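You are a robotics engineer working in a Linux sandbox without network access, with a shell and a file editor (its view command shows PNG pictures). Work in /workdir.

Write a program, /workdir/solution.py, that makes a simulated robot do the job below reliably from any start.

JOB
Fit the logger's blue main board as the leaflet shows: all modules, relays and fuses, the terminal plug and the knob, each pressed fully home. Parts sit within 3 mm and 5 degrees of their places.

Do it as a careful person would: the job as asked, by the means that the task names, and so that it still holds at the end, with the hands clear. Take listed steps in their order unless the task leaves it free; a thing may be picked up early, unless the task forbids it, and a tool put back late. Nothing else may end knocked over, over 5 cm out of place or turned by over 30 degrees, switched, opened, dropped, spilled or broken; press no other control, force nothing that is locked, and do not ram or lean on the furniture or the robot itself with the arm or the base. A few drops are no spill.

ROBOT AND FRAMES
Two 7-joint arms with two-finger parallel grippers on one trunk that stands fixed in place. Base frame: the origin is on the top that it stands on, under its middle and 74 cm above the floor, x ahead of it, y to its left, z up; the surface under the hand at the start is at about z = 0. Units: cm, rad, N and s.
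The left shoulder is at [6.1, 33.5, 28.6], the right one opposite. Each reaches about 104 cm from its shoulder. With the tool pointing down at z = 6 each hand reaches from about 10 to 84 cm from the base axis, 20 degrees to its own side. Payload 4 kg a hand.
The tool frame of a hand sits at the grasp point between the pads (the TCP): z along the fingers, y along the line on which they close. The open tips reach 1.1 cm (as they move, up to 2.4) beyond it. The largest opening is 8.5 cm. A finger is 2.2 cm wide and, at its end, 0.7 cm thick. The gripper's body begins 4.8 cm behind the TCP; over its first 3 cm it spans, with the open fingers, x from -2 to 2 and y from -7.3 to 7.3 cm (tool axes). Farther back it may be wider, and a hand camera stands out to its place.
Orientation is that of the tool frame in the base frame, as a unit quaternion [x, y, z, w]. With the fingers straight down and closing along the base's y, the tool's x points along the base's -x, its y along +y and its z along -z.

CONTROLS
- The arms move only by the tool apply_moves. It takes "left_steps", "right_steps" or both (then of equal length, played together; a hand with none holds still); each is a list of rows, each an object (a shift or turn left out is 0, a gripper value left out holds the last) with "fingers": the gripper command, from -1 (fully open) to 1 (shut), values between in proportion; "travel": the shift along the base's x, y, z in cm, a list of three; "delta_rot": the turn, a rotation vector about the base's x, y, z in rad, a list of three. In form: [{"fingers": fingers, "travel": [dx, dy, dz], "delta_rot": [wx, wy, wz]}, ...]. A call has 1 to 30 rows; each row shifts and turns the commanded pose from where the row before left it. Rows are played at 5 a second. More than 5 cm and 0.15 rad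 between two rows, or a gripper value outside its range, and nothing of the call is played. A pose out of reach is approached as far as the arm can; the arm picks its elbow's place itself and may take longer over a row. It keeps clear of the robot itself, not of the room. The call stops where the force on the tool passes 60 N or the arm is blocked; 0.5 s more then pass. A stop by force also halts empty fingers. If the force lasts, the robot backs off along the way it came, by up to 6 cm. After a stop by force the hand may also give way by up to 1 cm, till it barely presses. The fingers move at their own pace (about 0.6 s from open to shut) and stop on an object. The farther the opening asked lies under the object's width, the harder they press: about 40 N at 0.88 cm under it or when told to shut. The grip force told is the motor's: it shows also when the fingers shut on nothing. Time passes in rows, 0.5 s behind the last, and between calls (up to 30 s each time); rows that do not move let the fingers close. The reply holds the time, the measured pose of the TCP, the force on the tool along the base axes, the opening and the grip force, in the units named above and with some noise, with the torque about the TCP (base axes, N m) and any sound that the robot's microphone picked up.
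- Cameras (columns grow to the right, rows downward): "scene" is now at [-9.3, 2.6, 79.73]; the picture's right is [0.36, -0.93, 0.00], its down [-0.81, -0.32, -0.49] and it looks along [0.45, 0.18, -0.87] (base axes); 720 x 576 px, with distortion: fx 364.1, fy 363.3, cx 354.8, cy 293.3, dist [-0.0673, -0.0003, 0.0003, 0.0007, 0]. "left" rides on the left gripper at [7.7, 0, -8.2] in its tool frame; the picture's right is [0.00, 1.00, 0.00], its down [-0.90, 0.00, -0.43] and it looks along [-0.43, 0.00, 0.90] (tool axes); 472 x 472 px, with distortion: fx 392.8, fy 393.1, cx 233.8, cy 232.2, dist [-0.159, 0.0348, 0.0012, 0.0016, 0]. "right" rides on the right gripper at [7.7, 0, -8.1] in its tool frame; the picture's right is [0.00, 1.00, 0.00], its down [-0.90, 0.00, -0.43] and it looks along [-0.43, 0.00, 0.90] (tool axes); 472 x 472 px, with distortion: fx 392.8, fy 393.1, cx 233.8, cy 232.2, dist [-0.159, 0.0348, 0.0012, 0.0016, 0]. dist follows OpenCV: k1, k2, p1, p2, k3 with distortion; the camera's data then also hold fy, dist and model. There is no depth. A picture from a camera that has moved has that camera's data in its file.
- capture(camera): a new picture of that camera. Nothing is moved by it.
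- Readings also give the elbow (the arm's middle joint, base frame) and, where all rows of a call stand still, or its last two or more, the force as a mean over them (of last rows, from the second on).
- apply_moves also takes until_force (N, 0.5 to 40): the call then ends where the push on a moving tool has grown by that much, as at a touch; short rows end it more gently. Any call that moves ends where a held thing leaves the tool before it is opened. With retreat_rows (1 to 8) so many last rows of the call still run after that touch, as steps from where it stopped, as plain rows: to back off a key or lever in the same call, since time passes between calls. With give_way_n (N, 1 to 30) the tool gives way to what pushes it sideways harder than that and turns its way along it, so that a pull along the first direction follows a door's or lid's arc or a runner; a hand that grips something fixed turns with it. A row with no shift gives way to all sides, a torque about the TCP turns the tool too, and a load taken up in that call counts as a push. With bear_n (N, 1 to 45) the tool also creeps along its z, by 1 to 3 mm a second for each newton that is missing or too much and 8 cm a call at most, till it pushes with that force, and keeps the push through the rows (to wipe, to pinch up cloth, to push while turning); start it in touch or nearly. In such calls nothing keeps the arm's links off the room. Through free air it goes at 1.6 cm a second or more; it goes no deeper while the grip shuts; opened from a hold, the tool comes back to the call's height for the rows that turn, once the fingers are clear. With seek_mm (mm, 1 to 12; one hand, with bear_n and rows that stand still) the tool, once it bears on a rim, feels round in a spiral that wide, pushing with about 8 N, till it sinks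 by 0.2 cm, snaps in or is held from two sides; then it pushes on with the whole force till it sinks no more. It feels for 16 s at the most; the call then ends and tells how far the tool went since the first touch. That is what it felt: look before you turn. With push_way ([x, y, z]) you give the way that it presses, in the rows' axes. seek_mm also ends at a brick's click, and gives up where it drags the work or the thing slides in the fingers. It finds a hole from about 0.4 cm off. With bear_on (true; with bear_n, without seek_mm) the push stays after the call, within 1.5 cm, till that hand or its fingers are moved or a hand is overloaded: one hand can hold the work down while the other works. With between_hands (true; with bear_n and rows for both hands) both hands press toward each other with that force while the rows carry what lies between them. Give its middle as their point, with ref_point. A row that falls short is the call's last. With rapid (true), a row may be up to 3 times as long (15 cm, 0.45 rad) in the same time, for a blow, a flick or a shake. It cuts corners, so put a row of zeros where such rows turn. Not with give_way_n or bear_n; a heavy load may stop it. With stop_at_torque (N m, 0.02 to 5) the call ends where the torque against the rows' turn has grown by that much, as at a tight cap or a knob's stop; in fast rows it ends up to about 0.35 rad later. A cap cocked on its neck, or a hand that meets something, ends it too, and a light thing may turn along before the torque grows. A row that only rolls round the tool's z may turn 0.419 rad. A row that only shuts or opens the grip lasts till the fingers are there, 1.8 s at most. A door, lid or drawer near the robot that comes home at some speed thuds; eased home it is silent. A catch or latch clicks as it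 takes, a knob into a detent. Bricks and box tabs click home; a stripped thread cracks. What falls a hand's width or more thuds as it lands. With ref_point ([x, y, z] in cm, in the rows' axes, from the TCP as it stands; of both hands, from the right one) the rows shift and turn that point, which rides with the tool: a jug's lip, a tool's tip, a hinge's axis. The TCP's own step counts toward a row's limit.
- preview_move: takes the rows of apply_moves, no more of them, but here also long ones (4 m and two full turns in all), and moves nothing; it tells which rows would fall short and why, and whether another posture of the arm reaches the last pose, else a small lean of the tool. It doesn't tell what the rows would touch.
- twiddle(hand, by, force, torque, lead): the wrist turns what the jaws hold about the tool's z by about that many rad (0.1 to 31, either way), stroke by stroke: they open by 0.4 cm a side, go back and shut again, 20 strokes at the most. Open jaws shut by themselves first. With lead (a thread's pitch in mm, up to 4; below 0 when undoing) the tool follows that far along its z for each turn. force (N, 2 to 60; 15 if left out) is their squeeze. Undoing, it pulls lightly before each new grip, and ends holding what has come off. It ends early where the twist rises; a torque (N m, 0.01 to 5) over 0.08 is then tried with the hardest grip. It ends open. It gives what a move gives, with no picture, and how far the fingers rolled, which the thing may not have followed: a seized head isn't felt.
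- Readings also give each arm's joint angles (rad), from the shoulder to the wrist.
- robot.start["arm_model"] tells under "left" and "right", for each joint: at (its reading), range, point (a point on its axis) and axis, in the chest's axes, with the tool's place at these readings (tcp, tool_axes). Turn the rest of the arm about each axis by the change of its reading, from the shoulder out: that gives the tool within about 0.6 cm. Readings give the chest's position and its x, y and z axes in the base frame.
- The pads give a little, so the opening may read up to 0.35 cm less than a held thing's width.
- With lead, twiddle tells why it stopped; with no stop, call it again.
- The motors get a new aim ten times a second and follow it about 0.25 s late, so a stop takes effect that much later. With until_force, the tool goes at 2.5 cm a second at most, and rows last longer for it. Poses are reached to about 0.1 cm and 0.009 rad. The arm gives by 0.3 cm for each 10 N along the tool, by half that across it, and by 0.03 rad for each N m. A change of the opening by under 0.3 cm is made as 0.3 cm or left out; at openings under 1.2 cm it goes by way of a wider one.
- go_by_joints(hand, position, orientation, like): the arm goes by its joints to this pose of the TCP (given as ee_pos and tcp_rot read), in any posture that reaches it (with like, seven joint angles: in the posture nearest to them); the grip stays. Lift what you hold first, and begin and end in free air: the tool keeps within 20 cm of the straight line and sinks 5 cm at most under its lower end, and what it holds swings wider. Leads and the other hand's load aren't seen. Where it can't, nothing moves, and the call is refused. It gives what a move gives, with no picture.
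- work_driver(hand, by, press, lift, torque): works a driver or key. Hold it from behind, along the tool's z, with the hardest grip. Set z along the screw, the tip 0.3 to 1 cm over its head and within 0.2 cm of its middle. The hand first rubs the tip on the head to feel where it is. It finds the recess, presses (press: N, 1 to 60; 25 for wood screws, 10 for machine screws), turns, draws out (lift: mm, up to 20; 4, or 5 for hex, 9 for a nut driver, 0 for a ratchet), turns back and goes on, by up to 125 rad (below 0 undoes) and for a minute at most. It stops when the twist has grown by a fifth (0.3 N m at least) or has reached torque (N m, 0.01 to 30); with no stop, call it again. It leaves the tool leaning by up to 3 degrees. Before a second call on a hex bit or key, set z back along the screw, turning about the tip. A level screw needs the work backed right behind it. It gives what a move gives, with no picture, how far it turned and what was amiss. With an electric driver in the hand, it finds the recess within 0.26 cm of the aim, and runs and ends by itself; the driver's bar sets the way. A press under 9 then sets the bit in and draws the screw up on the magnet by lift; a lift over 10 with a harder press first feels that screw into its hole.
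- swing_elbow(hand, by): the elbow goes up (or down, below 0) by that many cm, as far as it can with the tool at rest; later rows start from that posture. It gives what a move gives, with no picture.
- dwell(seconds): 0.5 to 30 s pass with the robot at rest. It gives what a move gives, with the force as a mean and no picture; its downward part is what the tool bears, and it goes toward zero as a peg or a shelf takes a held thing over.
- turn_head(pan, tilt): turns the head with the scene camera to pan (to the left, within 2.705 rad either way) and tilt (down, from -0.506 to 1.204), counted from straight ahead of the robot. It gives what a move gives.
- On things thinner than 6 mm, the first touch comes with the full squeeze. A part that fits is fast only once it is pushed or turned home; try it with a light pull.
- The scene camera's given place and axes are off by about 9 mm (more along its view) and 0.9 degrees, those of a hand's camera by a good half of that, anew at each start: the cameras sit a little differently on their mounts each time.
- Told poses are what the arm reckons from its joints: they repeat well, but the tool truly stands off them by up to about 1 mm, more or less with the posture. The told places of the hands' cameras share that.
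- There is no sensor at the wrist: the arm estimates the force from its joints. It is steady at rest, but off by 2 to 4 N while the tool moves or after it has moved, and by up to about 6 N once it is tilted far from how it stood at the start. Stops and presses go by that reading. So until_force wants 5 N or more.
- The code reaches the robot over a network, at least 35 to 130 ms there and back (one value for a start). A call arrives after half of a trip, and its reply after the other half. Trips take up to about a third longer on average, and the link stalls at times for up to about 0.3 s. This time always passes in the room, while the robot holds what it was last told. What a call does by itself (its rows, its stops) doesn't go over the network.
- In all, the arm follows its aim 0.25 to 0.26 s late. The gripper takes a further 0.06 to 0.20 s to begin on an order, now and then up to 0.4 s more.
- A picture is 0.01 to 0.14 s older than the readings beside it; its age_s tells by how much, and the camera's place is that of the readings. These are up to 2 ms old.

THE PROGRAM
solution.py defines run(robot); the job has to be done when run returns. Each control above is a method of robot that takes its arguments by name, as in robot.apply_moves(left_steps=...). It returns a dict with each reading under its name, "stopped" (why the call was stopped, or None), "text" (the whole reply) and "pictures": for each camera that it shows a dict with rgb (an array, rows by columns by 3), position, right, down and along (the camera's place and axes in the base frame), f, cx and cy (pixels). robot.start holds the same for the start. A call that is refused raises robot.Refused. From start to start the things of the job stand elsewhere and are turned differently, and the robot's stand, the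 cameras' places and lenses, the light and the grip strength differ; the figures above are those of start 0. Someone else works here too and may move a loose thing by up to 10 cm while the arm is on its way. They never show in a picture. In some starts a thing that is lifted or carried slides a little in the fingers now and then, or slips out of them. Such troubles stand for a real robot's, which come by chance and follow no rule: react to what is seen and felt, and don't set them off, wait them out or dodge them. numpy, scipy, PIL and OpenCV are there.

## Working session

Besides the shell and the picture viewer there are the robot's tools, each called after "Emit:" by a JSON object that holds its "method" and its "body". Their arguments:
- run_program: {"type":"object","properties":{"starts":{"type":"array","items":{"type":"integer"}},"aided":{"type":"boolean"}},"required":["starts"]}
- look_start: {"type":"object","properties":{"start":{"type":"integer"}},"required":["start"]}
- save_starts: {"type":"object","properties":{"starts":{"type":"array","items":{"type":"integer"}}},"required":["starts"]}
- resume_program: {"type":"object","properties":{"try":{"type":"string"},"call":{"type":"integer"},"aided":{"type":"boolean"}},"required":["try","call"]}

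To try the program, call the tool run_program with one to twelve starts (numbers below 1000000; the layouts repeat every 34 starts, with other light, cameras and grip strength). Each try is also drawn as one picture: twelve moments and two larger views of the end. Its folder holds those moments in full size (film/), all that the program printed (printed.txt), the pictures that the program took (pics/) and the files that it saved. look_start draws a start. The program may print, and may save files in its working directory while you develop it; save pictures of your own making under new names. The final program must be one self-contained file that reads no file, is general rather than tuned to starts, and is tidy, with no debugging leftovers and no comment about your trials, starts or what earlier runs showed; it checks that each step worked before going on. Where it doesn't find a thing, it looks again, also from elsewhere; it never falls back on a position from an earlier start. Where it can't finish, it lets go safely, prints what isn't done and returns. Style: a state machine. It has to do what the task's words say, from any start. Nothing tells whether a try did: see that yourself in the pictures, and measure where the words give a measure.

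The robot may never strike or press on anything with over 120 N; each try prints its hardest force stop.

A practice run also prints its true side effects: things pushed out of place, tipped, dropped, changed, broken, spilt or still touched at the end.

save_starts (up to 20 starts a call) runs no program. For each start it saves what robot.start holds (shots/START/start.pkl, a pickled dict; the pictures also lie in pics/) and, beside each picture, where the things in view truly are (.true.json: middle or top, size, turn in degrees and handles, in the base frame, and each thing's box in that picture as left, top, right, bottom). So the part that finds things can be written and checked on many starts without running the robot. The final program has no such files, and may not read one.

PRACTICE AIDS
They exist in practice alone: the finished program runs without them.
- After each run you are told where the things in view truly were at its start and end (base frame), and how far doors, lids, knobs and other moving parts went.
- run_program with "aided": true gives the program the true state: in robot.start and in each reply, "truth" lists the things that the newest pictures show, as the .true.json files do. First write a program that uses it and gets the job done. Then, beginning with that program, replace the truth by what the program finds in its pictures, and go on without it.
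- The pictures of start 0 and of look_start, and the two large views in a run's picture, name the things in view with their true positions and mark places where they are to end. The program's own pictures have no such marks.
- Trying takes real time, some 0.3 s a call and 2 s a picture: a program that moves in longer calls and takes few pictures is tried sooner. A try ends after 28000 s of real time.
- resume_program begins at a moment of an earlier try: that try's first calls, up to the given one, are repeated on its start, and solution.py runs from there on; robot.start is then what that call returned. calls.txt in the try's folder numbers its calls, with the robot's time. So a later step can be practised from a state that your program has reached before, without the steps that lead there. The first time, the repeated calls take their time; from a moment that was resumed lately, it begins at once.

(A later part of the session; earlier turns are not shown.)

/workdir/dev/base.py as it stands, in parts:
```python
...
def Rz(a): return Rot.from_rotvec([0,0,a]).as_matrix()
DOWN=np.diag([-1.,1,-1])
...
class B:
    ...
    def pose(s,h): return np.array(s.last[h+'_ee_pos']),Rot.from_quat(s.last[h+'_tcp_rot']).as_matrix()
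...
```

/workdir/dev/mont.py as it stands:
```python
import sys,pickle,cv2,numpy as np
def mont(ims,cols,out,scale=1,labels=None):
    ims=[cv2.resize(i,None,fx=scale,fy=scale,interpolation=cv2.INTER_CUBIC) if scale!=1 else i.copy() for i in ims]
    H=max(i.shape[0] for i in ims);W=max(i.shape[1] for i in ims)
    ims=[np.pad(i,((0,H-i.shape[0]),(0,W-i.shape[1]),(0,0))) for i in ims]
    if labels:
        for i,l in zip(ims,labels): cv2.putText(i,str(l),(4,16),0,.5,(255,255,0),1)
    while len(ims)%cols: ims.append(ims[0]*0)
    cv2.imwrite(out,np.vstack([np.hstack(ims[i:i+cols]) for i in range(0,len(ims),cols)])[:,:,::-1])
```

Emit:
{"method": "run_program", "body": {"starts": [1], "aided": true}}

```text
start 1: the program ran to its end; ended at 52 s after 55 calls; force stops 0; side effects: none; picture: runs/005_start1/film.png
truly, at the start (base frame, cm): blue main board middle [25.8, 3.4, 2.1], turned 93.0 degrees; display module middle [23.1, 33.9, 0.9], turned 8.0 degrees; controller module middle [11.8, 20.0, 0.9], turned -168.0 degrees; red driver module middle [33.1, -30.9, 1.4], turned -114.0 degrees; purple shunt module middle [27.2, -39.2, 1.0], turned 161.0 degrees; orange relay middle [23.5, -13.1, 1.1], turned 67.0 degrees; orange relay middle [22.0, -31.3, 1.1], turned 56.0 degrees; red blade fuse middle [48.8, 31.3, 0.2], turned 105.0 degrees; blue blade fuse middle [17.1, 27.5, 0.2], turned -79.0 degrees; green terminal plug middle [16.5, -24.6, 0.8], turned -82.0 degrees; silver knob middle [22.4, -19.4, 0.9], turned -155.0 degrees; logger leaflet middle [50.4, -16.9, 13.3], turned -89.0 degrees; fuse stand middle [27.5, 26.5, 0.6], turned -90.0 degrees
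truly, at the end (base frame, cm): blue main board middle [25.8, 3.4, 2.1], turned 93.0 degrees; display module middle [23.1, 33.9, 0.9], turned 8.0 degrees; controller module middle [11.8, 20.0, 0.9], turned -168.0 degrees; red driver module middle [33.1, -30.9, 1.4], turned -114.0 degrees; purple shunt module middle [27.2, -39.2, 1.0], turned 161.0 degrees; orange relay middle [23.5, -13.1, 1.1], turned 67.0 degrees; orange relay middle [22.0, -31.3, 1.1], turned 56.0 degrees; red blade fuse middle [48.8, 31.3, 0.2], turned 105.0 degrees; blue blade fuse middle [17.1, 27.5, 0.2], turned -79.0 degrees; green terminal plug middle [16.5, -24.6, 0.8], turned -82.0 degrees; silver knob middle [22.4, -19.4, 0.9], turned -155.0 degrees; fuse stand middle [27.5, 26.5, 0.6], turned -90.0 degrees; logger leaflet middle [50.4, -16.9, 13.3], turned -89.0 degrees
   9.63] err [ 0.1  -0.03 -0.02] [-0.001  0.002  0.001] t 7.7 pics []
right -> [42.33 -7.04  9.63] err [-0.09  0.04 -0.05] [-0.001  0.002  0.001] t 9.6 pics []
right -> [ 49.73 -30.91  19.39] err [ 0.11 -0.08  0.1 ] [ 0.006 -0.004  0.001] t 11.8 pics []
right -> [ 49.57 -21.92  19.39] err [-0.06  0.06 -0.08] [-0.004 -0.002 -0.002] t 13.0 pics []
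right -> [ 30 -15  20] err [ 0.01 -0.02  0.06] [0.002 0.    0.   ] t 14.8 pics []
right -> [30.22  3.4  17.39] err [ 0.01 -0.06  0.02] [ 0.004  0.005 -0.001] t 17.1 pics []
right -> [34.22 -3.6   6.89] err [0.03 0.1  0.01] [ 0.002 -0.001  0.002] t 19.3 pics []
right -> [34.22  3.4   6.89] err [ 0.1  -0.11  0.03] [-0.006 -0.001 -0.001] t 21.0 pics []
right -> [34.22 10.4   6.89] err [-0.03  0.02 -0.13] [0.    0.001 0.   ] t 22.0 pics []
right -> [27.22 10.4   6.89] err [-0.04  0.05  0.04] [ 0.004  0.001 -0.001] t 23.8 pics []
right -> [27.22  3.4   6.89] err [0.05 0.02 0.03] [ 0.004 -0.003 -0.001] t 24.8 pics []
right -> [27.22 -3.6   6.89] err [-0.01  0.   -0.03] [-0.008  0.003 -0.   ] t 25.9 pics []
right -> [20.98 -3.6   9.66] err [ 0.   -0.02  0.06] [ 0.002 -0.     0.001] t 28.0 pics []
right -> [20.98  3.4   9.66] err [-0.09  0.05 -0.05] [-0.003  0.004 -0.003] t 29.0 pics []
right -> [20.98 10.4   9.66] err [ 0.07  0.   -0.03] [-0.002 -0.005  0.001] t 30.0 pics []
right -> [ 30 -20  20] err [-0.03 -0.04  0.  ] [ 0.008 -0.004  0.006] t 32.8 pics []
right -> [ 26.92 -13.1    4.39] err [ 0.02 -0.05  0.05] [-0.01   0.003  0.   ] t 35.1 pics []
right -> [ 25.82 -19.4    4.19] err [-0.    0.01  0.02] [0.002 0.003 0.002] t 36.1 pics []
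right -> [ 19.92 -24.6    4.09] err [-0.05  0.09 -0.11] [ 0.003 -0.003 -0.007] t 37.9 pics []
right -> [ 25.42 -31.3    4.39] err [-0.   -0.08  0.  ] [ 0.004  0.005 -0.001] t 39.3 pics []
right -> [ 36.52 -30.9    4.69] err [0.05 0.02 0.03] [-0.006  0.003 -0.001] t 40.5 pics []
right -> [ 30.62 -39.2    4.29] err [-0.1   0.02 -0.03] [ 0.002 -0.009  0.002] t 41.7 pics []
right -> [ 35 -30  25] err [0.05 0.07 0.07] [-0.006  0.002  0.004] t 43.5 pics []
left -> [26.52 33.9   4.69] err [-0.03 -0.08 -0.01] [0.    0.003 0.002] t 46.0 pics []
left -> [30.92 26.5   4.39] err [ 0.03  0.01 -0.05] [0.002 0.001 0.002] t 47.4 pics []
left -> [20.52 27.5   3.99] err [-0.    0.05  0.09] [-0.001 -0.007 -0.004] t 48.6 pics []
left -> [15.22 20.    4.69] err [-0.07 -0.06 -0.02] [ 0.002  0.003 -0.   ] t 49.8 pics []
left -> [52.22 31.3   3.99] err [ 0.07  0.06 -0.14] [-0.006  0.009  0.001] t 52.4 pics []
```

```bash
cd /workdir; python3 -c "
import sys;sys.path.insert(0,'dev')
from mont import *
L=pickle.load(open('runs/005_start1/log.pkl','rb'))
g=lambda im:(255*(im/255.)**.7).astype(np.uint8)
ims=[g(o['pictures'][c]['rgb']) for t,c,o in L]
mont([i[::-1,::-1][100:] for i in ims[:2]],2,'viz/a.png',2)
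mont([ims[k] for k in (5,6,7,10,9,8,11,12,13)],3,'viz/b.png',1.3)
mont([i[116:356,116:356] for i in ims[14:]],4,'viz/c.png',2,[l[0] for l in L[14:]])
"
```

```text
(no output)
```

View /workdir/viz/a.png

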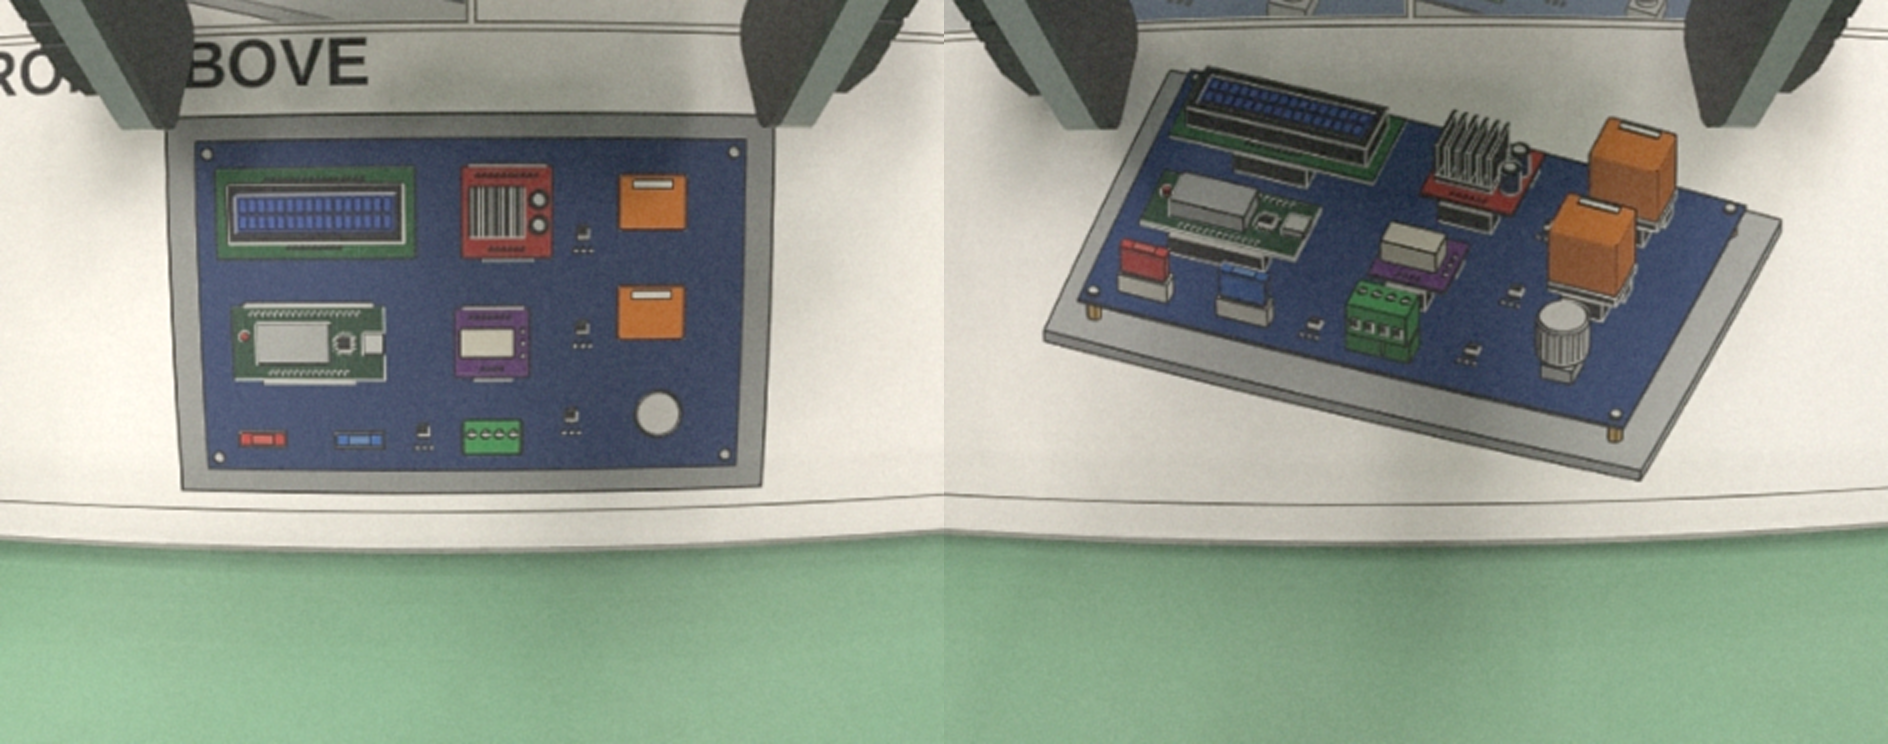

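View /workdir/viz/b.png

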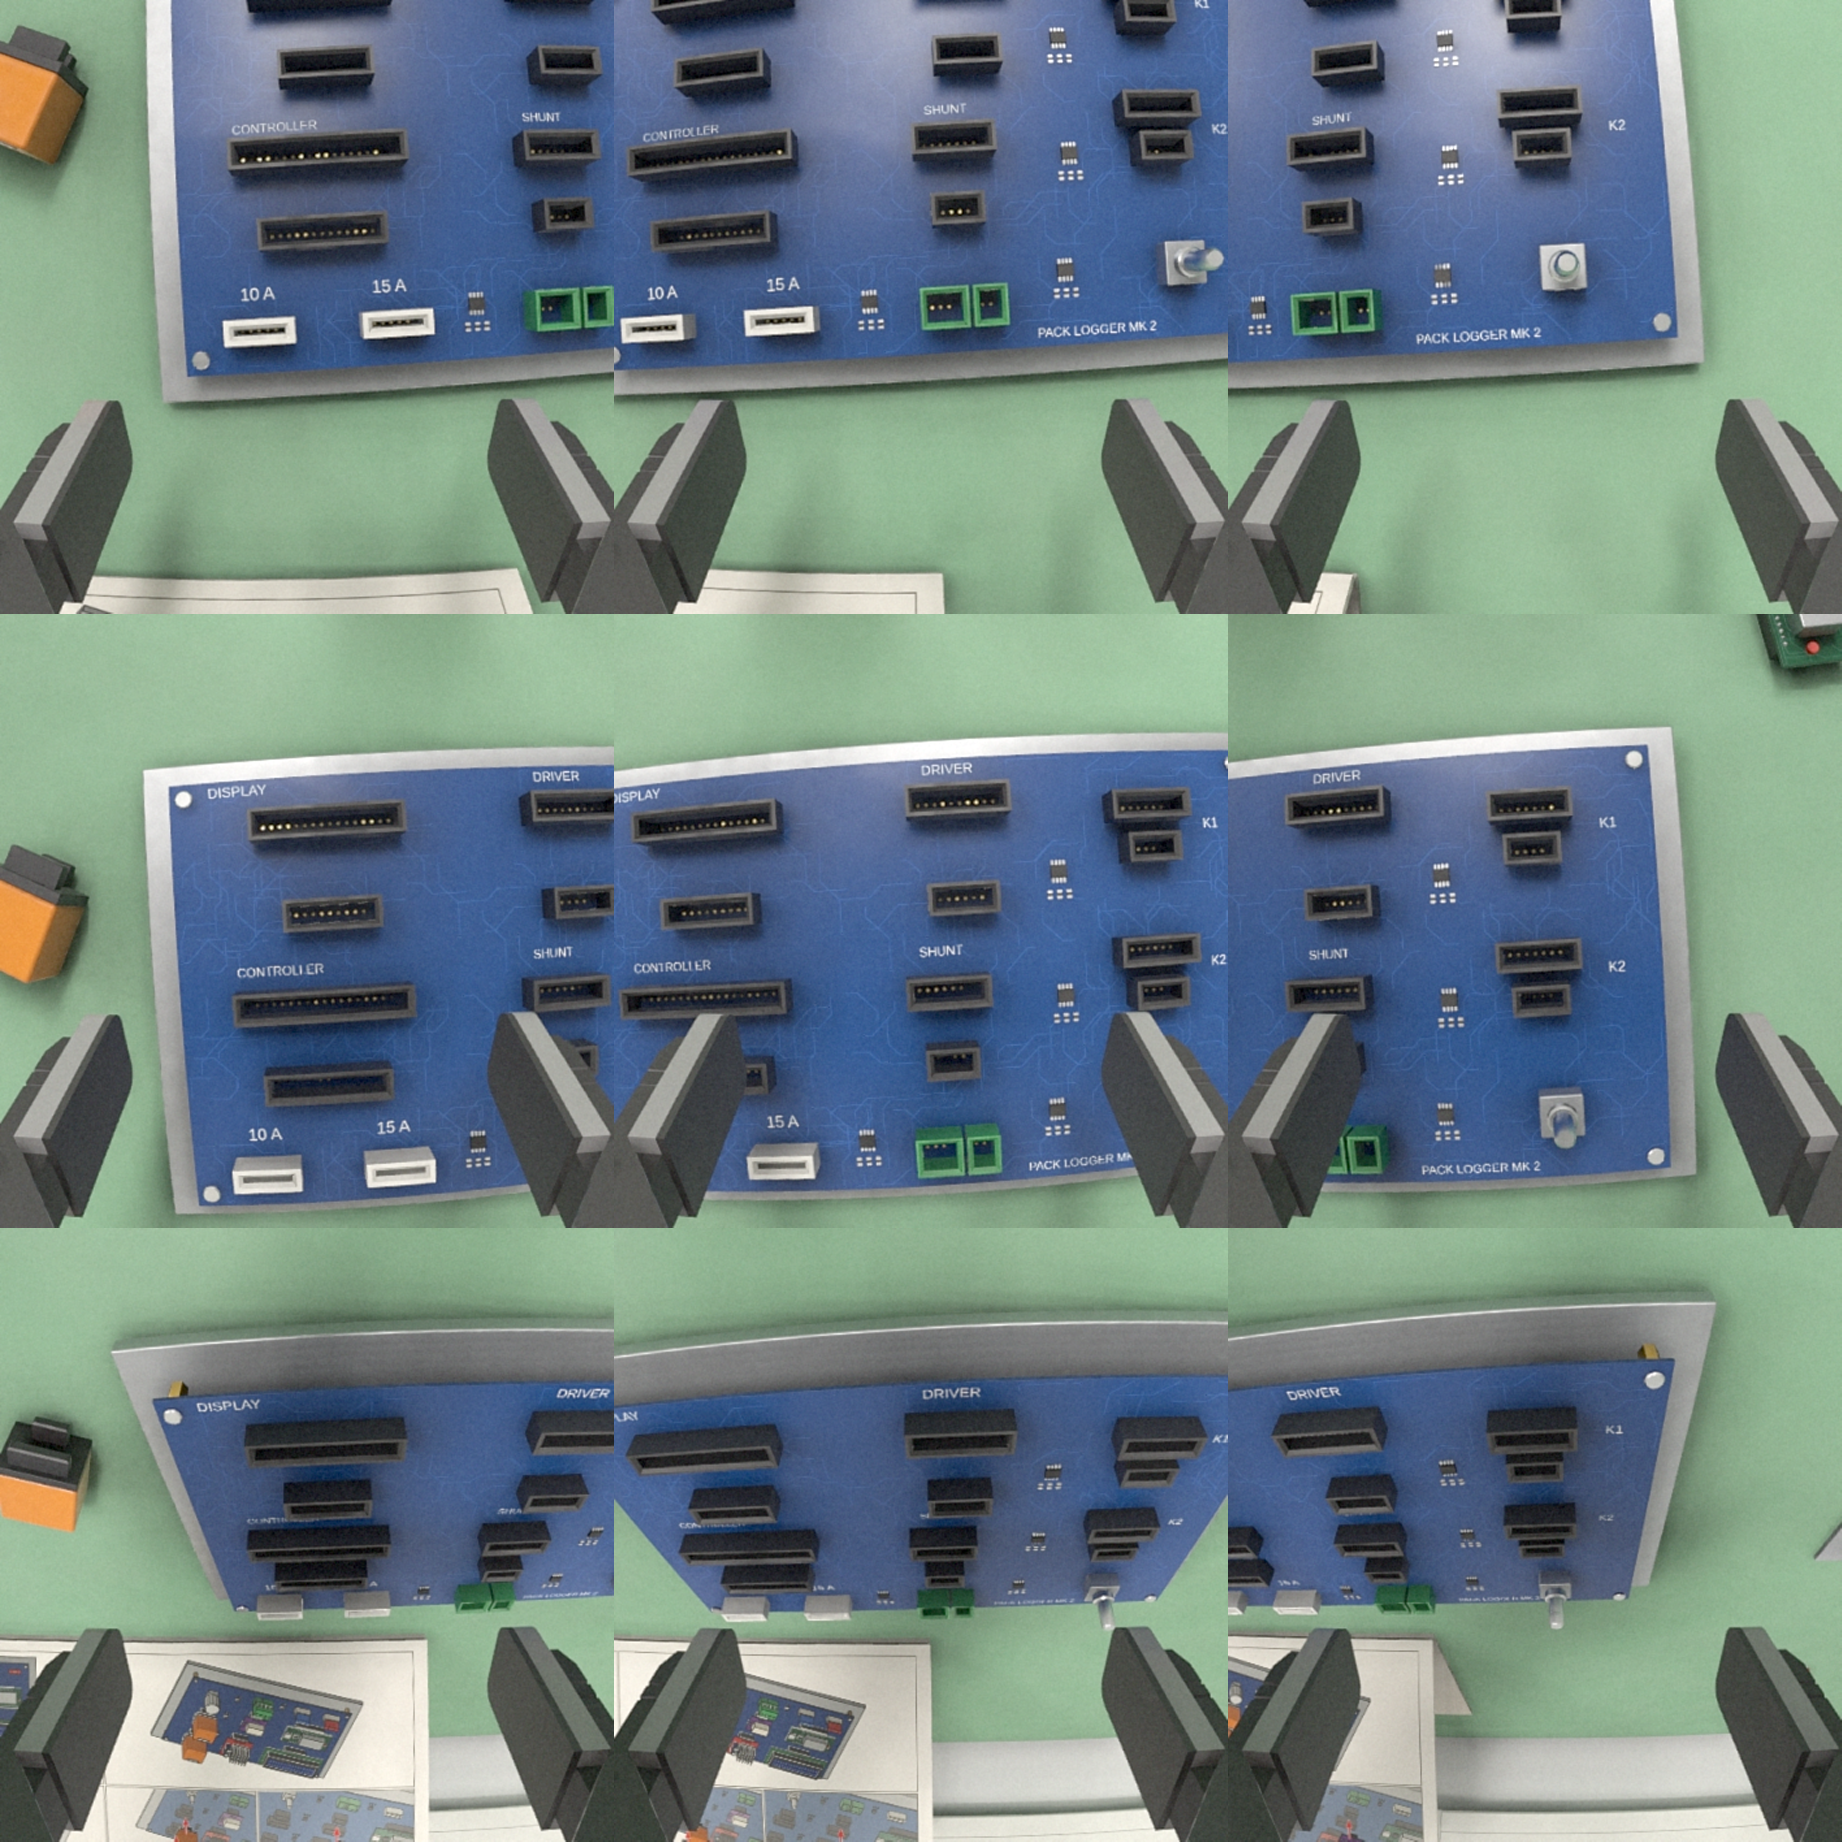

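View /workdir/viz/c.png

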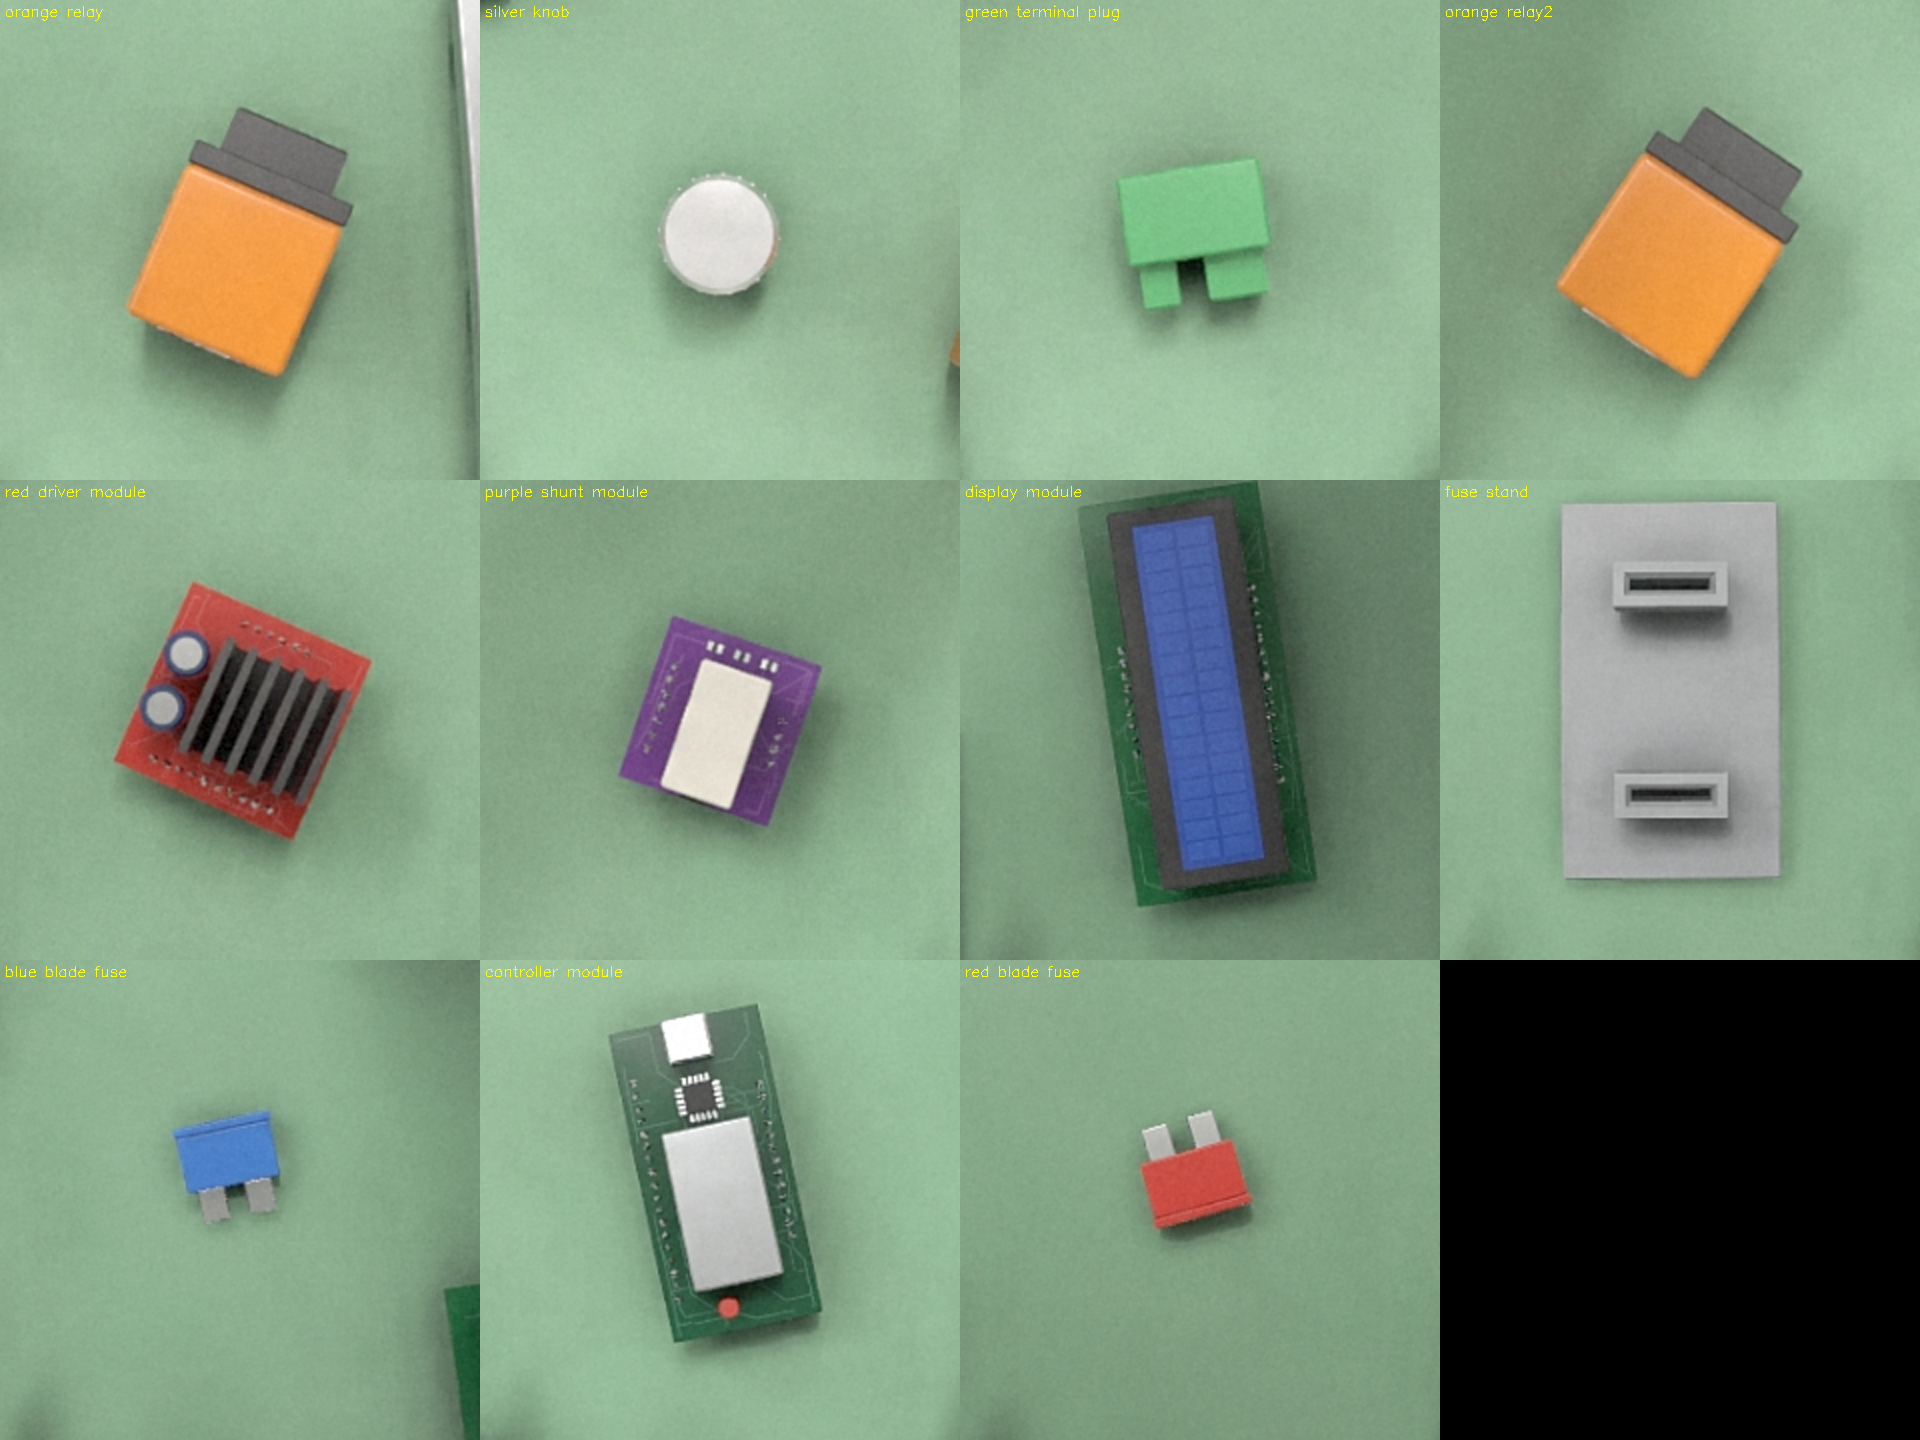

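```bash
cd /workdir; python3 -c "
import sys;sys.path.insert(0,'dev')
from mont import *
S=[8,9,10,12,14,15,16,21,23,31,33,19]
ims=[pickle.load(open(f'shots/{s}/start.pkl','rb'))['pictures']['scene']['rgb'] for s in S]
mont(ims,4,'viz/a.png',.7,S)
for s in range(0,34,3):
    d=pickle.load(open(f'shots/{s}/start.pkl','rb'))
    print(s,[(c,p['f'],p['cx'],p['cy'],p['dist'][:2].tolist(),p['rgb'].shape[:2]) for c,p in d['pictures'].items()])
"
cat > solution.py <<'E'
import sys,os
sys.path.insert(0,'/workdir/dev')
from base import *
def short(o): return {k:v for k,v in o.items() if k not in('pictures','truth','text') and not k.startswith('chest') and not k.startswith('head')}
def run(robot):
    b=B(robot)
    print([m for m in dir(robot) if not m.startswith('_')])
    def pv(h,p,R):
        p0,R0=b.pose(h)
        t=time.time()
        o=robot.preview_move(**{h+'_steps':[{'travel':(np.array(p)-p0).tolist(),'delta_rot':Rot.from_matrix(R@R0.T).as_rotvec().tolist()}]})
        print('PV',h,p,time.time()-t,o['text'],list(o.keys()))
    pv('left',[30,10,10],DOWN)
    pv('left',[7,23,3],DOWN)
    pv('left',[7,7,3],DOWN)
    pv('left',[20,33,3],DOWN)
    pv('left',[30,10,10],Rz(-2)@DOWN)
    pv('left',[45,-28,25],DOWN)
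    pv('right',[7,23,3],DOWN)
    for p,R,like in (([30,20,20],DOWN,None),([30,20,20],Rz(-1.5)@DOWN,None),([30,20,20],Rz(-1.5)@DOWN,[0.6,0.2,0,1.8,0,1.2,1.5]),([30,21,20],Rz(-1.5)@DOWN,None),([30,50,20],DOWN,None),([7,7,3],DOWN,None)):
        try:
            t=time.time()
            o=robot.go_by_joints(hand='left',position=p,orientation=Rot.from_matrix(R).as_quat().tolist(),**({'like':like} if like else {}));b.last=o
            print('GBJ',p,time.time()-t,[l for l in o['text'].split('\n') if not l.startswith(('right','chest','head'))])
        except robot.Refused as e: print('REF',p,e)
    t=time.time();o=robot.capture(camera='left');print(time.time()-t)
    t=time.time();o=robot.capture(camera='scene');print(time.time()-t)
    t=time.time();o=robot.dwell(seconds=10);print(time.time()-t,list(o.keys()))
E
```

```text
0 [('scene', 364.1, 354.8, 293.3, [-0.0673, -0.0003], (576, 720)), ('right', 392.8, 233.8, 232.2, [-0.159, 0.0348], (472, 472)), ('left', 392.8, 233.8, 232.2, [-0.159, 0.0348], (472, 472))]
3 [('scene', 354.7, 354.8, 293.3, [-0.0673, -0.0003], (576, 720)), ('right', 392.8, 233.8, 232.2, [-0.159, 0.0348], (472, 472)), ('left', 392.8, 233.8, 232.2, [-0.159, 0.0348], (472, 472))]
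6 [('scene', 379.4, 354.8, 293.3, [-0.0673, -0.0003], (576, 720)), ('right', 392.8, 233.8, 232.2, [-0.159, 0.0348], (472, 472)), ('left', 392.8, 233.8, 232.2, [-0.159, 0.0348], (472, 472))]
9 [('scene', 364.0, 354.8, 293.3, [-0.0673, -0.0003], (576, 720)), ('right', 392.8, 233.8, 232.2, [-0.159, 0.0348], (472, 472)), ('left', 392.8, 233.8, 232.2, [-0.159, 0.0348], (472, 472))]
12 [('scene', 391.6, 354.8, 293.3, [-0.0673, -0.0003], (576, 720)), ('right', 392.8, 233.8, 232.2, [-0.159, 0.0348], (472, 472)), ('left', 392.8, 233.8, 232.2, [-0.159, 0.0348], (472, 472))]
15 [('scene', 357.4, 354.8, 293.3, [-0.0673, -0.0003], (576, 720)), ('right', 392.8, 233.8, 232.2, [-0.159, 0.0348], (472, 472)), ('left', 392.8, 233.8, 232.2, [-0.159, 0.0348], (472, 472))]
18 [('scene', 405.8, 354.8, 293.3, [-0.0673, -0.0003], (576, 720)), ('right', 392.8, 233.8, 232.2, [-0.159, 0.0348], (472, 472)), ('left', 392.8, 233.8, 232.2, [-0.159, 0.0348], (472, 472))]
21 [('scene', 372.3, 354.8, 293.3, [-0.0673, -0.0003], (576, 720)), ('right', 392.8, 233.8, 232.2, [-0.159, 0.0348], (472, 472)), ('left', 392.8, 233.8, 232.2, [-0.159, 0.0348], (472, 472))]
24 [('scene', 347.8, 354.8, 293.3, [-0.0673, -0.0003], (576, 720)), ('right', 392.8, 233.8, 232.2, [-0.159, 0.0348], (472, 472)), ('left', 392.8, 233.8, 232.2, [-0.159, 0.0348], (472, 472))]
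27 [('scene', 403.2, 354.8, 293.3, [-0.0673, -0.0003], (576, 720)), ('right', 392.8, 233.8, 232.2, [-0.159, 0.0348], (472, 472)), ('left', 392.8, 233.8, 232.2, [-0.159, 0.0348], (472, 472))]
30 [('scene', 375.3, 354.8, 293.3, [-0.0673, -0.0003], (576, 720)), ('right', 392.8, 233.8, 232.2, [-0.159, 0.0348], (472, 472)), ('left', 392.8, 233.8, 232.2, [-0.159, 0.0348], (472, 472))]
33 [('scene', 407.0, 354.8, 293.3, [-0.0673, -0.0003], (576, 720)), ('right', 392.8, 233.8, 232.2, [-0.159, 0.0348], (472, 472)), ('left', 392.8, 233.8, 232.2, [-0.159, 0.0348], (472, 472))]
```

View /workdir/viz/a.png

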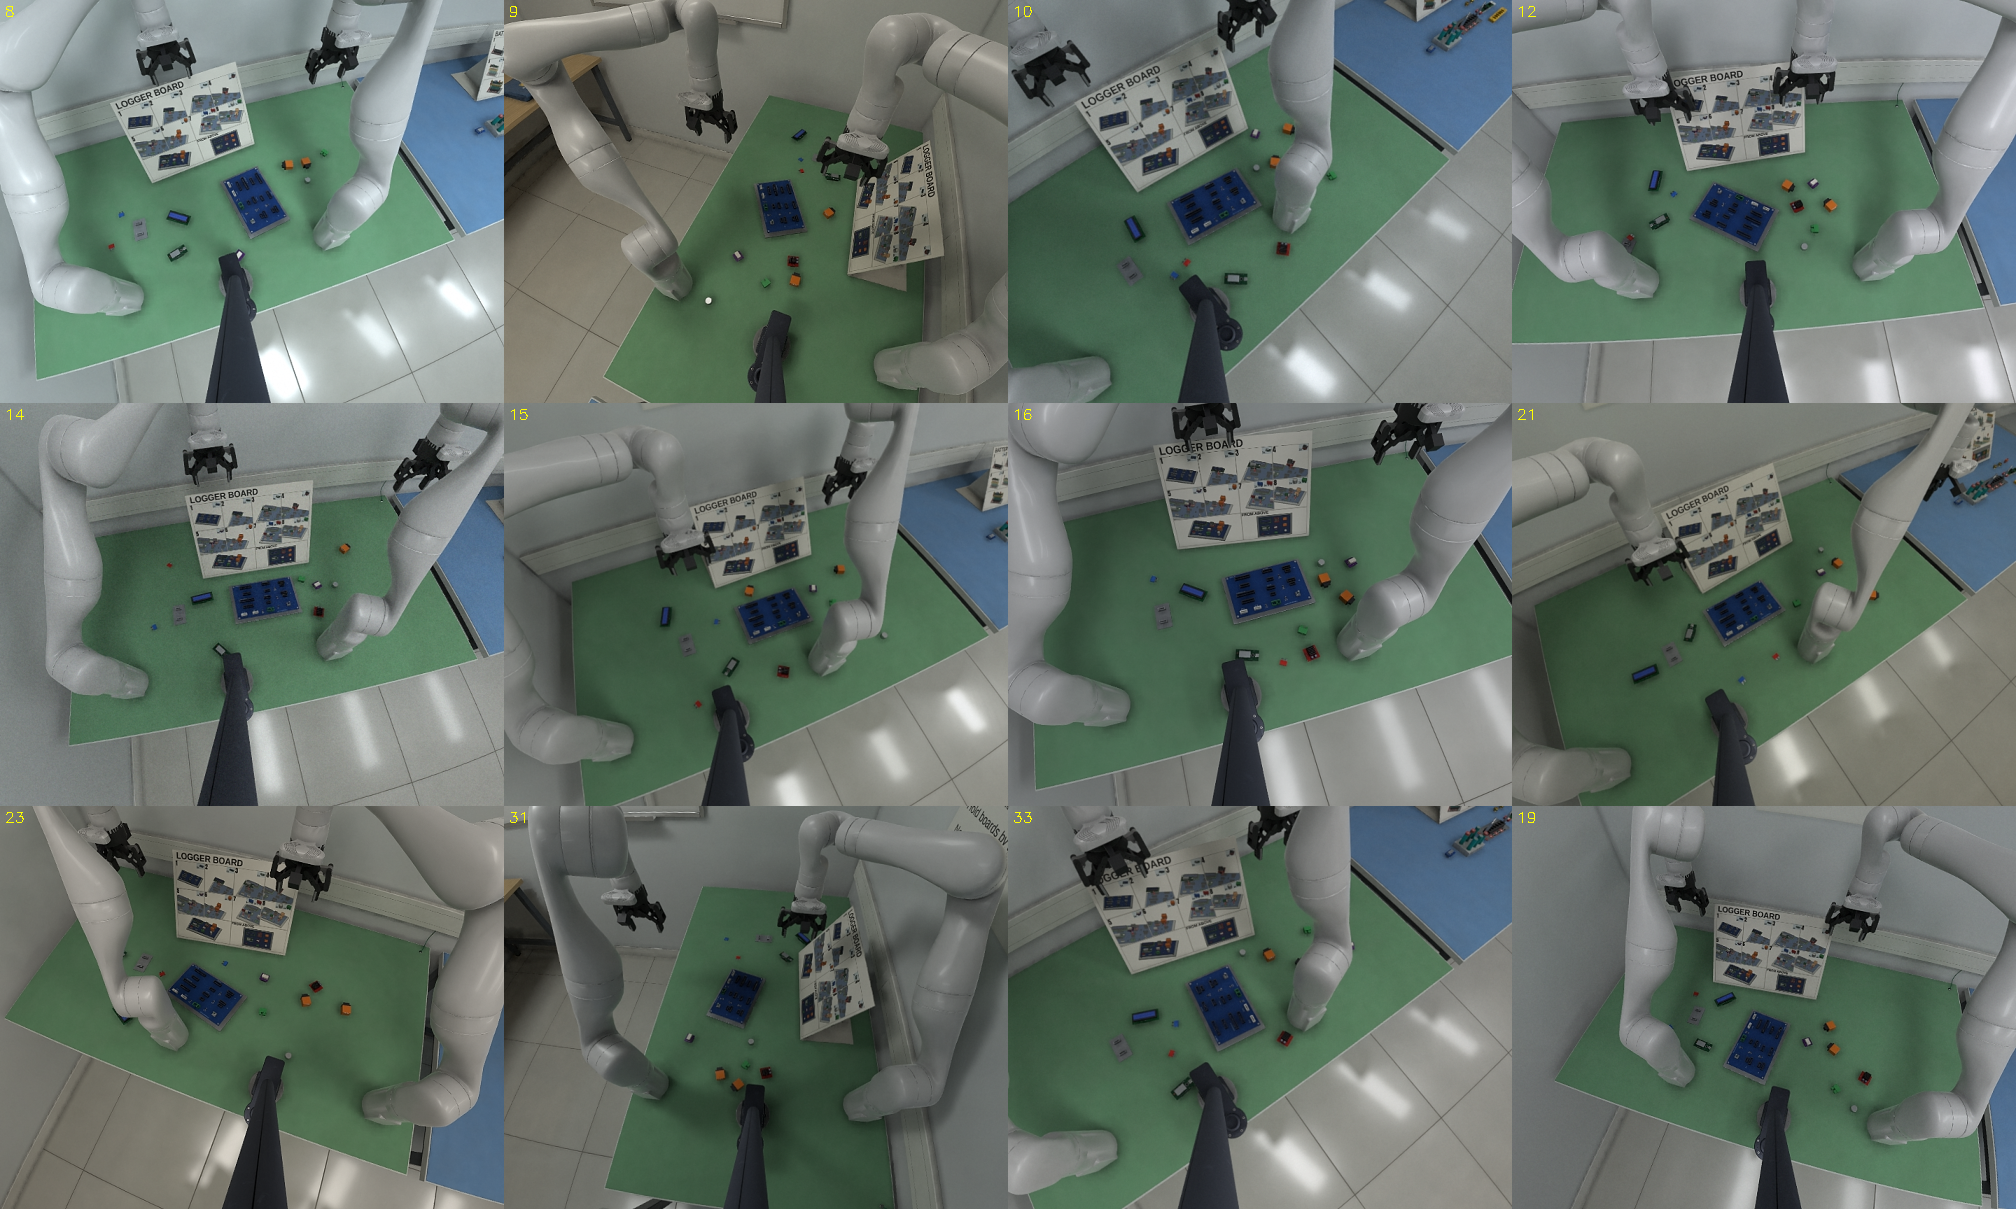

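Emit:
{"method": "run_program", "body": {"starts": [1]}}

```text
start 1: the program ran to its end; ended at 39 s after 16 calls; force stops 0; side effects: none; picture: runs/006_start1/film.png
truly, at the start (base frame, cm): blue main board middle [25.8, 3.4, 2.1], turned 93.0 degrees; display module middle [23.1, 33.9, 0.9], turned 8.0 degrees; controller module middle [11.8, 20.0, 0.9], turned -168.0 degrees; red driver module middle [33.1, -30.9, 1.4], turned -114.0 degrees; purple shunt module middle [27.2, -39.2, 1.0], turned 161.0 degrees; orange relay middle [23.5, -13.1, 1.1], turned 67.0 degrees; orange relay middle [22.0, -31.3, 1.1], turned 56.0 degrees; red blade fuse middle [48.8, 31.3, 0.2], turned 105.0 degrees; blue blade fuse middle [17.1, 27.5, 0.2], turned -79.0 degrees; green terminal plug middle [16.5, -24.6, 0.8], turned -82.0 degrees; silver knob middle [22.4, -19.4, 0.9], turned -155.0 degrees; logger leaflet middle [50.4, -16.9, 13.3], turned -89.0 degrees; fuse stand middle [27.5, 26.5, 0.6], turned -90.0 degrees
truly, at the end (base frame, cm): blue main board middle [25.8, 3.4, 2.1], turned 93.0 degrees; display module middle [23.1, 33.9, 0.9], turned 8.0 degrees; controller module middle [11.8, 20.0, 0.9], turned -168.0 degrees; red driver module middle [33.1, -30.9, 1.4], turned -114.0 degrees; purple shunt module middle [27.2, -39.2, 1.0], turned 161.0 degrees; orange relay middle [23.5, -13.1, 1.1], turned 67.0 degrees; orange relay middle [22.0, -31.3, 1.1], turned 56.0 degrees; red blade fuse middle [48.8, 31.3, 0.2], turned 105.0 degrees; blue blade fuse middle [17.1, 27.5, 0.2], turned -79.0 degrees; green terminal plug middle [16.5, -24.6, 0.8], turned -82.0 degrees; silver knob middle [22.4, -19.4, 0.9], turned -155.0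 degrees; logger leaflet middle [50.4, -16.9, 13.3], turned -89.0 degrees; fuse stand middle [27.5, 26.5, 0.6], turned -90.0 degrees
tact_force: [1.0, 0.5, -0.3]', 'left_moment: [-0.17, 0.05, -0.1]', 'left_width: 8.51', 'left_grip_force: 0.1', 'left_joint angles: [-0.291, 0.124, -0.853, 2.161, 0.122, 0.901, 2.51]', 'left_elbow: [10.31, 35.1, 70.4]']
GBJ [30, 20, 20] 2.3884828090667725 ['time: 12.8', 'left_ee_pos: [29.98, 19.99, 19.98]', 'left_tcp_rot: [0.682, 0.731, -0.001, 0.001]', 'left_contact_force: [-1.2, -0.5, 1.3]', 'left_moment: [0.0, -0.35, -0.17]', 'left_width: 8.51', 'left_grip_force: 0.0', 'left_joint angles: [-1.662, -1.009, -1.094, 2.157, -0.852, 1.6, -0.812]', 'left_elbow: [8.41, -2.91, 50.5]']
GBJ [30, 20, 20] 0.4881606101989746 ['time: 13.5', 'left_ee_pos: [29.98, 19.98, 19.99]', 'left_tcp_rot: [0.682, 0.731, -0.001, 0.001]', 'left_contact_force: [-1.2, -0.4, 1.4]', 'left_moment: [-0.01, -0.34, -0.17]', 'left_width: 8.51', 'left_grip_force: 0.0', 'left_joint angles: [-1.662, -1.009, -1.094, 2.157, -0.852, 1.6, -0.812]', 'left_elbow: [8.41, -2.8, 50.49]']
GBJ [30, 21, 20] 0.2366809844970703 ['time: 14.4', 'left_ee_pos: [29.98, 20.94, 19.99]', 'left_tcp_rot: [0.682, 0.731, -0.002, 0.001]', 'left_contact_force: [-1.1, -2.1, 0.4]', 'left_moment: [0.38, -0.26, 0.06]', 'left_width: 8.51', 'left_grip_force: 0.1', 'left_joint angles: [-1.67, -0.969, -1.112, 2.168, -0.833, 1.559, -0.806]', 'left_elbow: [8.61, -1.9, 51.91]']
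GBJ [30, 50, 20] 1.4164481163024902 ['time: 20.0', 'left_ee_pos: [30.02, 49.98, 20.0]', 'left_tcp_rot: [0.002, 1.0, -0.003, 0.0]', 'left_contact_force: [0.3, -2.1, 0.9]', 'left_moment: [0.4, -0.33, 0.13]', 'left_width: 8.51', 'left_grip_force: 0.0', 'left_joint angles: [-0.476, 0.112, 0.162, 2.128, -0.028, 0.908, -2.482]', 'left_elbow: [10.0, 35.71, 70.38]']
GBJ [7, 7, 3] 2.361178398132324 ['time: 28.4', 'left_ee_pos: [7.02, 6.98, 3.01]', 'left_tcp_rot: [0.0, 1.0, 0.0, 0.001]', 'left_contact_force: [-0.4, 1.9, -0.5]', 'left_moment: [-0.21, -0.03, 0.11]', 'left_width: 8.51', 'left_grip_force: 0.0', 'left_joint angles: [0.812, 0.843, -1.052, 2.433, 1.34, 0.731, 0.202]', 'left_elbow: [28.0, 11.1, 57.0]']
0.7182159423828125
0.6790931224822998
1.9995794296264648 ['stopped', 'text', 'time', 'left_ee_pos', 'left_tcp_rot', 'left_contact_force', 'left_mean force', 'left_moment', 'left_width', 'left_grip_force', 'left_joint angles', 'left_elbow', 'right_ee_pos', 'right_tcp_rot', 'right_contact_force', 'right_mean force', 'right_moment', 'right_width', 'right_grip_force', 'right_joint angles', 'right_elbow', 'chest position', 'chest axes', 'head pan, tilt', 'pictures']
```

```bash
cd /workdir; cat $(ls -d runs/* | tail -1)/printed.txt
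```

```text
['Refused', 'start']
PV left [30, 10, 10] 0.08757495880126953 every row is in reach ['stopped', 'text', 'every row is in reach', 'pictures']
PV left [7, 23, 3] 0.19350433349609375 left hand would fall short: row 1 (row 1: joint 4 at its end (1 is at the shoulder); short by 15.6 cm and 0.0 rad; no clear posture reaches the last pose from here) ['stopped', 'text', 'left hand would fall short', 'pictures']
PV left [7, 7, 3] 0.0593571662902832 every row is in reach ['stopped', 'text', 'every row is in reach', 'pictures']
PV left [20, 33, 3] 0.1863570213317871 left hand would fall short: row 1 (row 1: joint 4 at its end (1 is at the shoulder); short by 10.1 cm and 0.0 rad; no clear posture reaches the last pose from here; it does with the tool turned by [-0.367, 0.367, 0.0] rad about the base axes) ['stopped', 'text', 'left hand would fall short', 'pictures']
PV left [30, 10, 10] 0.0762321949005127 every row is in reach ['stopped', 'text', 'every row is in reach', 'pictures']
PV left [45, -28, 25] 0.21263837814331055 left hand would fall short: row 1 (row 1: the arm would meet the other arm; short by 8.2 cm and 0.0 rad; no clear posture reaches the last pose from here; it does with the tool turned by [-0.524, 0.0, 0.0] rad about the base axes) ['stopped', 'text', 'left hand would fall short', 'pictures']
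PV right [7, 23, 3] 0.25585484504699707 right hand would fall short: row 1 (row 1: the arm would meet the robot's body; short by 3.2 cm and 0.0 rad; no clear posture reaches the last pose from here) ['stopped', 'text', 'right hand would fall short', 'pictures']
GBJ [30, 20, 20] 0.5667760372161865 ['time: 2.5', 'left_ee_pos: [29.97, 20.01, 20.0]', 'left_tcp_rot: [0.001, 1.0, 0.001, 0.001]', 'left_contact_force: [1.0, 0.5, -0.3]', 'left_moment: [-0.17, 0.05, -0.1]', 'left_width: 8.51', 'left_grip_force: 0.1', 'left_joint angles: [-0.291, 0.124, -0.853, 2.161, 0.122, 0.901, 2.51]', 'left_elbow: [10.31, 35.1, 70.4]']
GBJ [30, 20, 20] 2.3884828090667725 ['time: 12.8', 'left_ee_pos: [29.98, 19.99, 19.98]', 'left_tcp_rot: [0.682, 0.731, -0.001, 0.001]', 'left_contact_force: [-1.2, -0.5, 1.3]', 'left_moment: [0.0, -0.35, -0.17]', 'left_width: 8.51', 'left_grip_force: 0.0', 'left_joint angles: [-1.662, -1.009, -1.094, 2.157, -0.852, 1.6, -0.812]', 'left_elbow: [8.41, -2.91, 50.5]']
GBJ [30, 20, 20] 0.4881606101989746 ['time: 13.5', 'left_ee_pos: [29.98, 19.98, 19.99]', 'left_tcp_rot: [0.682, 0.731, -0.001, 0.001]', 'left_contact_force: [-1.2, -0.4, 1.4]', 'left_moment: [-0.01, -0.34, -0.17]', 'left_width: 8.51', 'left_grip_force: 0.0', 'left_joint angles: [-1.662, -1.009, -1.094, 2.157, -0.852, 1.6, -0.812]', 'left_elbow: [8.41, -2.8, 50.49]']
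GBJ [30, 21, 20] 0.2366809844970703 ['time: 14.4', 'left_ee_pos: [29.98, 20.94, 19.99]', 'left_tcp_rot: [0.682, 0.731, -0.002, 0.001]', 'left_contact_force: [-1.1, -2.1, 0.4]', 'left_moment: [0.38, -0.26, 0.06]', 'left_width: 8.51', 'left_grip_force: 0.1', 'left_joint angles: [-1.67, -0.969, -1.112, 2.168, -0.833, 1.559, -0.806]', 'left_elbow: [8.61, -1.9, 51.91]']
GBJ [30, 50, 20] 1.4164481163024902 ['time: 20.0', 'left_ee_pos: [30.02, 49.98, 20.0]', 'left_tcp_rot: [0.002, 1.0, -0.003, 0.0]', 'left_contact_force: [0.3, -2.1, 0.9]', 'left_moment: [0.4, -0.33, 0.13]', 'left_width: 8.51', 'left_grip_force: 0.0', 'left_joint angles: [-0.476, 0.112, 0.162, 2.128, -0.028, 0.908, -2.482]', 'left_elbow: [10.0, 35.71, 70.38]']
GBJ [7, 7, 3] 2.361178398132324 ['time: 28.4', 'left_ee_pos: [7.02, 6.98, 3.01]', 'left_tcp_rot: [0.0, 1.0, 0.0, 0.001]', 'left_contact_force: [-0.4, 1.9, -0.5]', 'left_moment: [-0.21, -0.03, 0.11]', 'left_width: 8.51', 'left_grip_force: 0.0', 'left_joint angles: [0.812, 0.843, -1.052, 2.433, 1.34, 0.731, 0.202]', 'left_elbow: [28.0, 11.1, 57.0]']
0.7182159423828125
0.6790931224822998
1.9995794296264648 ['stopped', 'text', 'time', 'left_ee_pos', 'left_tcp_rot', 'left_contact_force', 'left_mean force', 'left_moment', 'left_width', 'left_grip_force', 'left_joint angles', 'left_elbow', 'right_ee_pos', 'right_tcp_rot', 'right_contact_force', 'right_mean force', 'right_moment', 'right_width', 'right_grip_force', 'right_joint angles', 'right_elbow', 'chest position', 'chest axes', 'head pan, tilt', 'pictures']
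```

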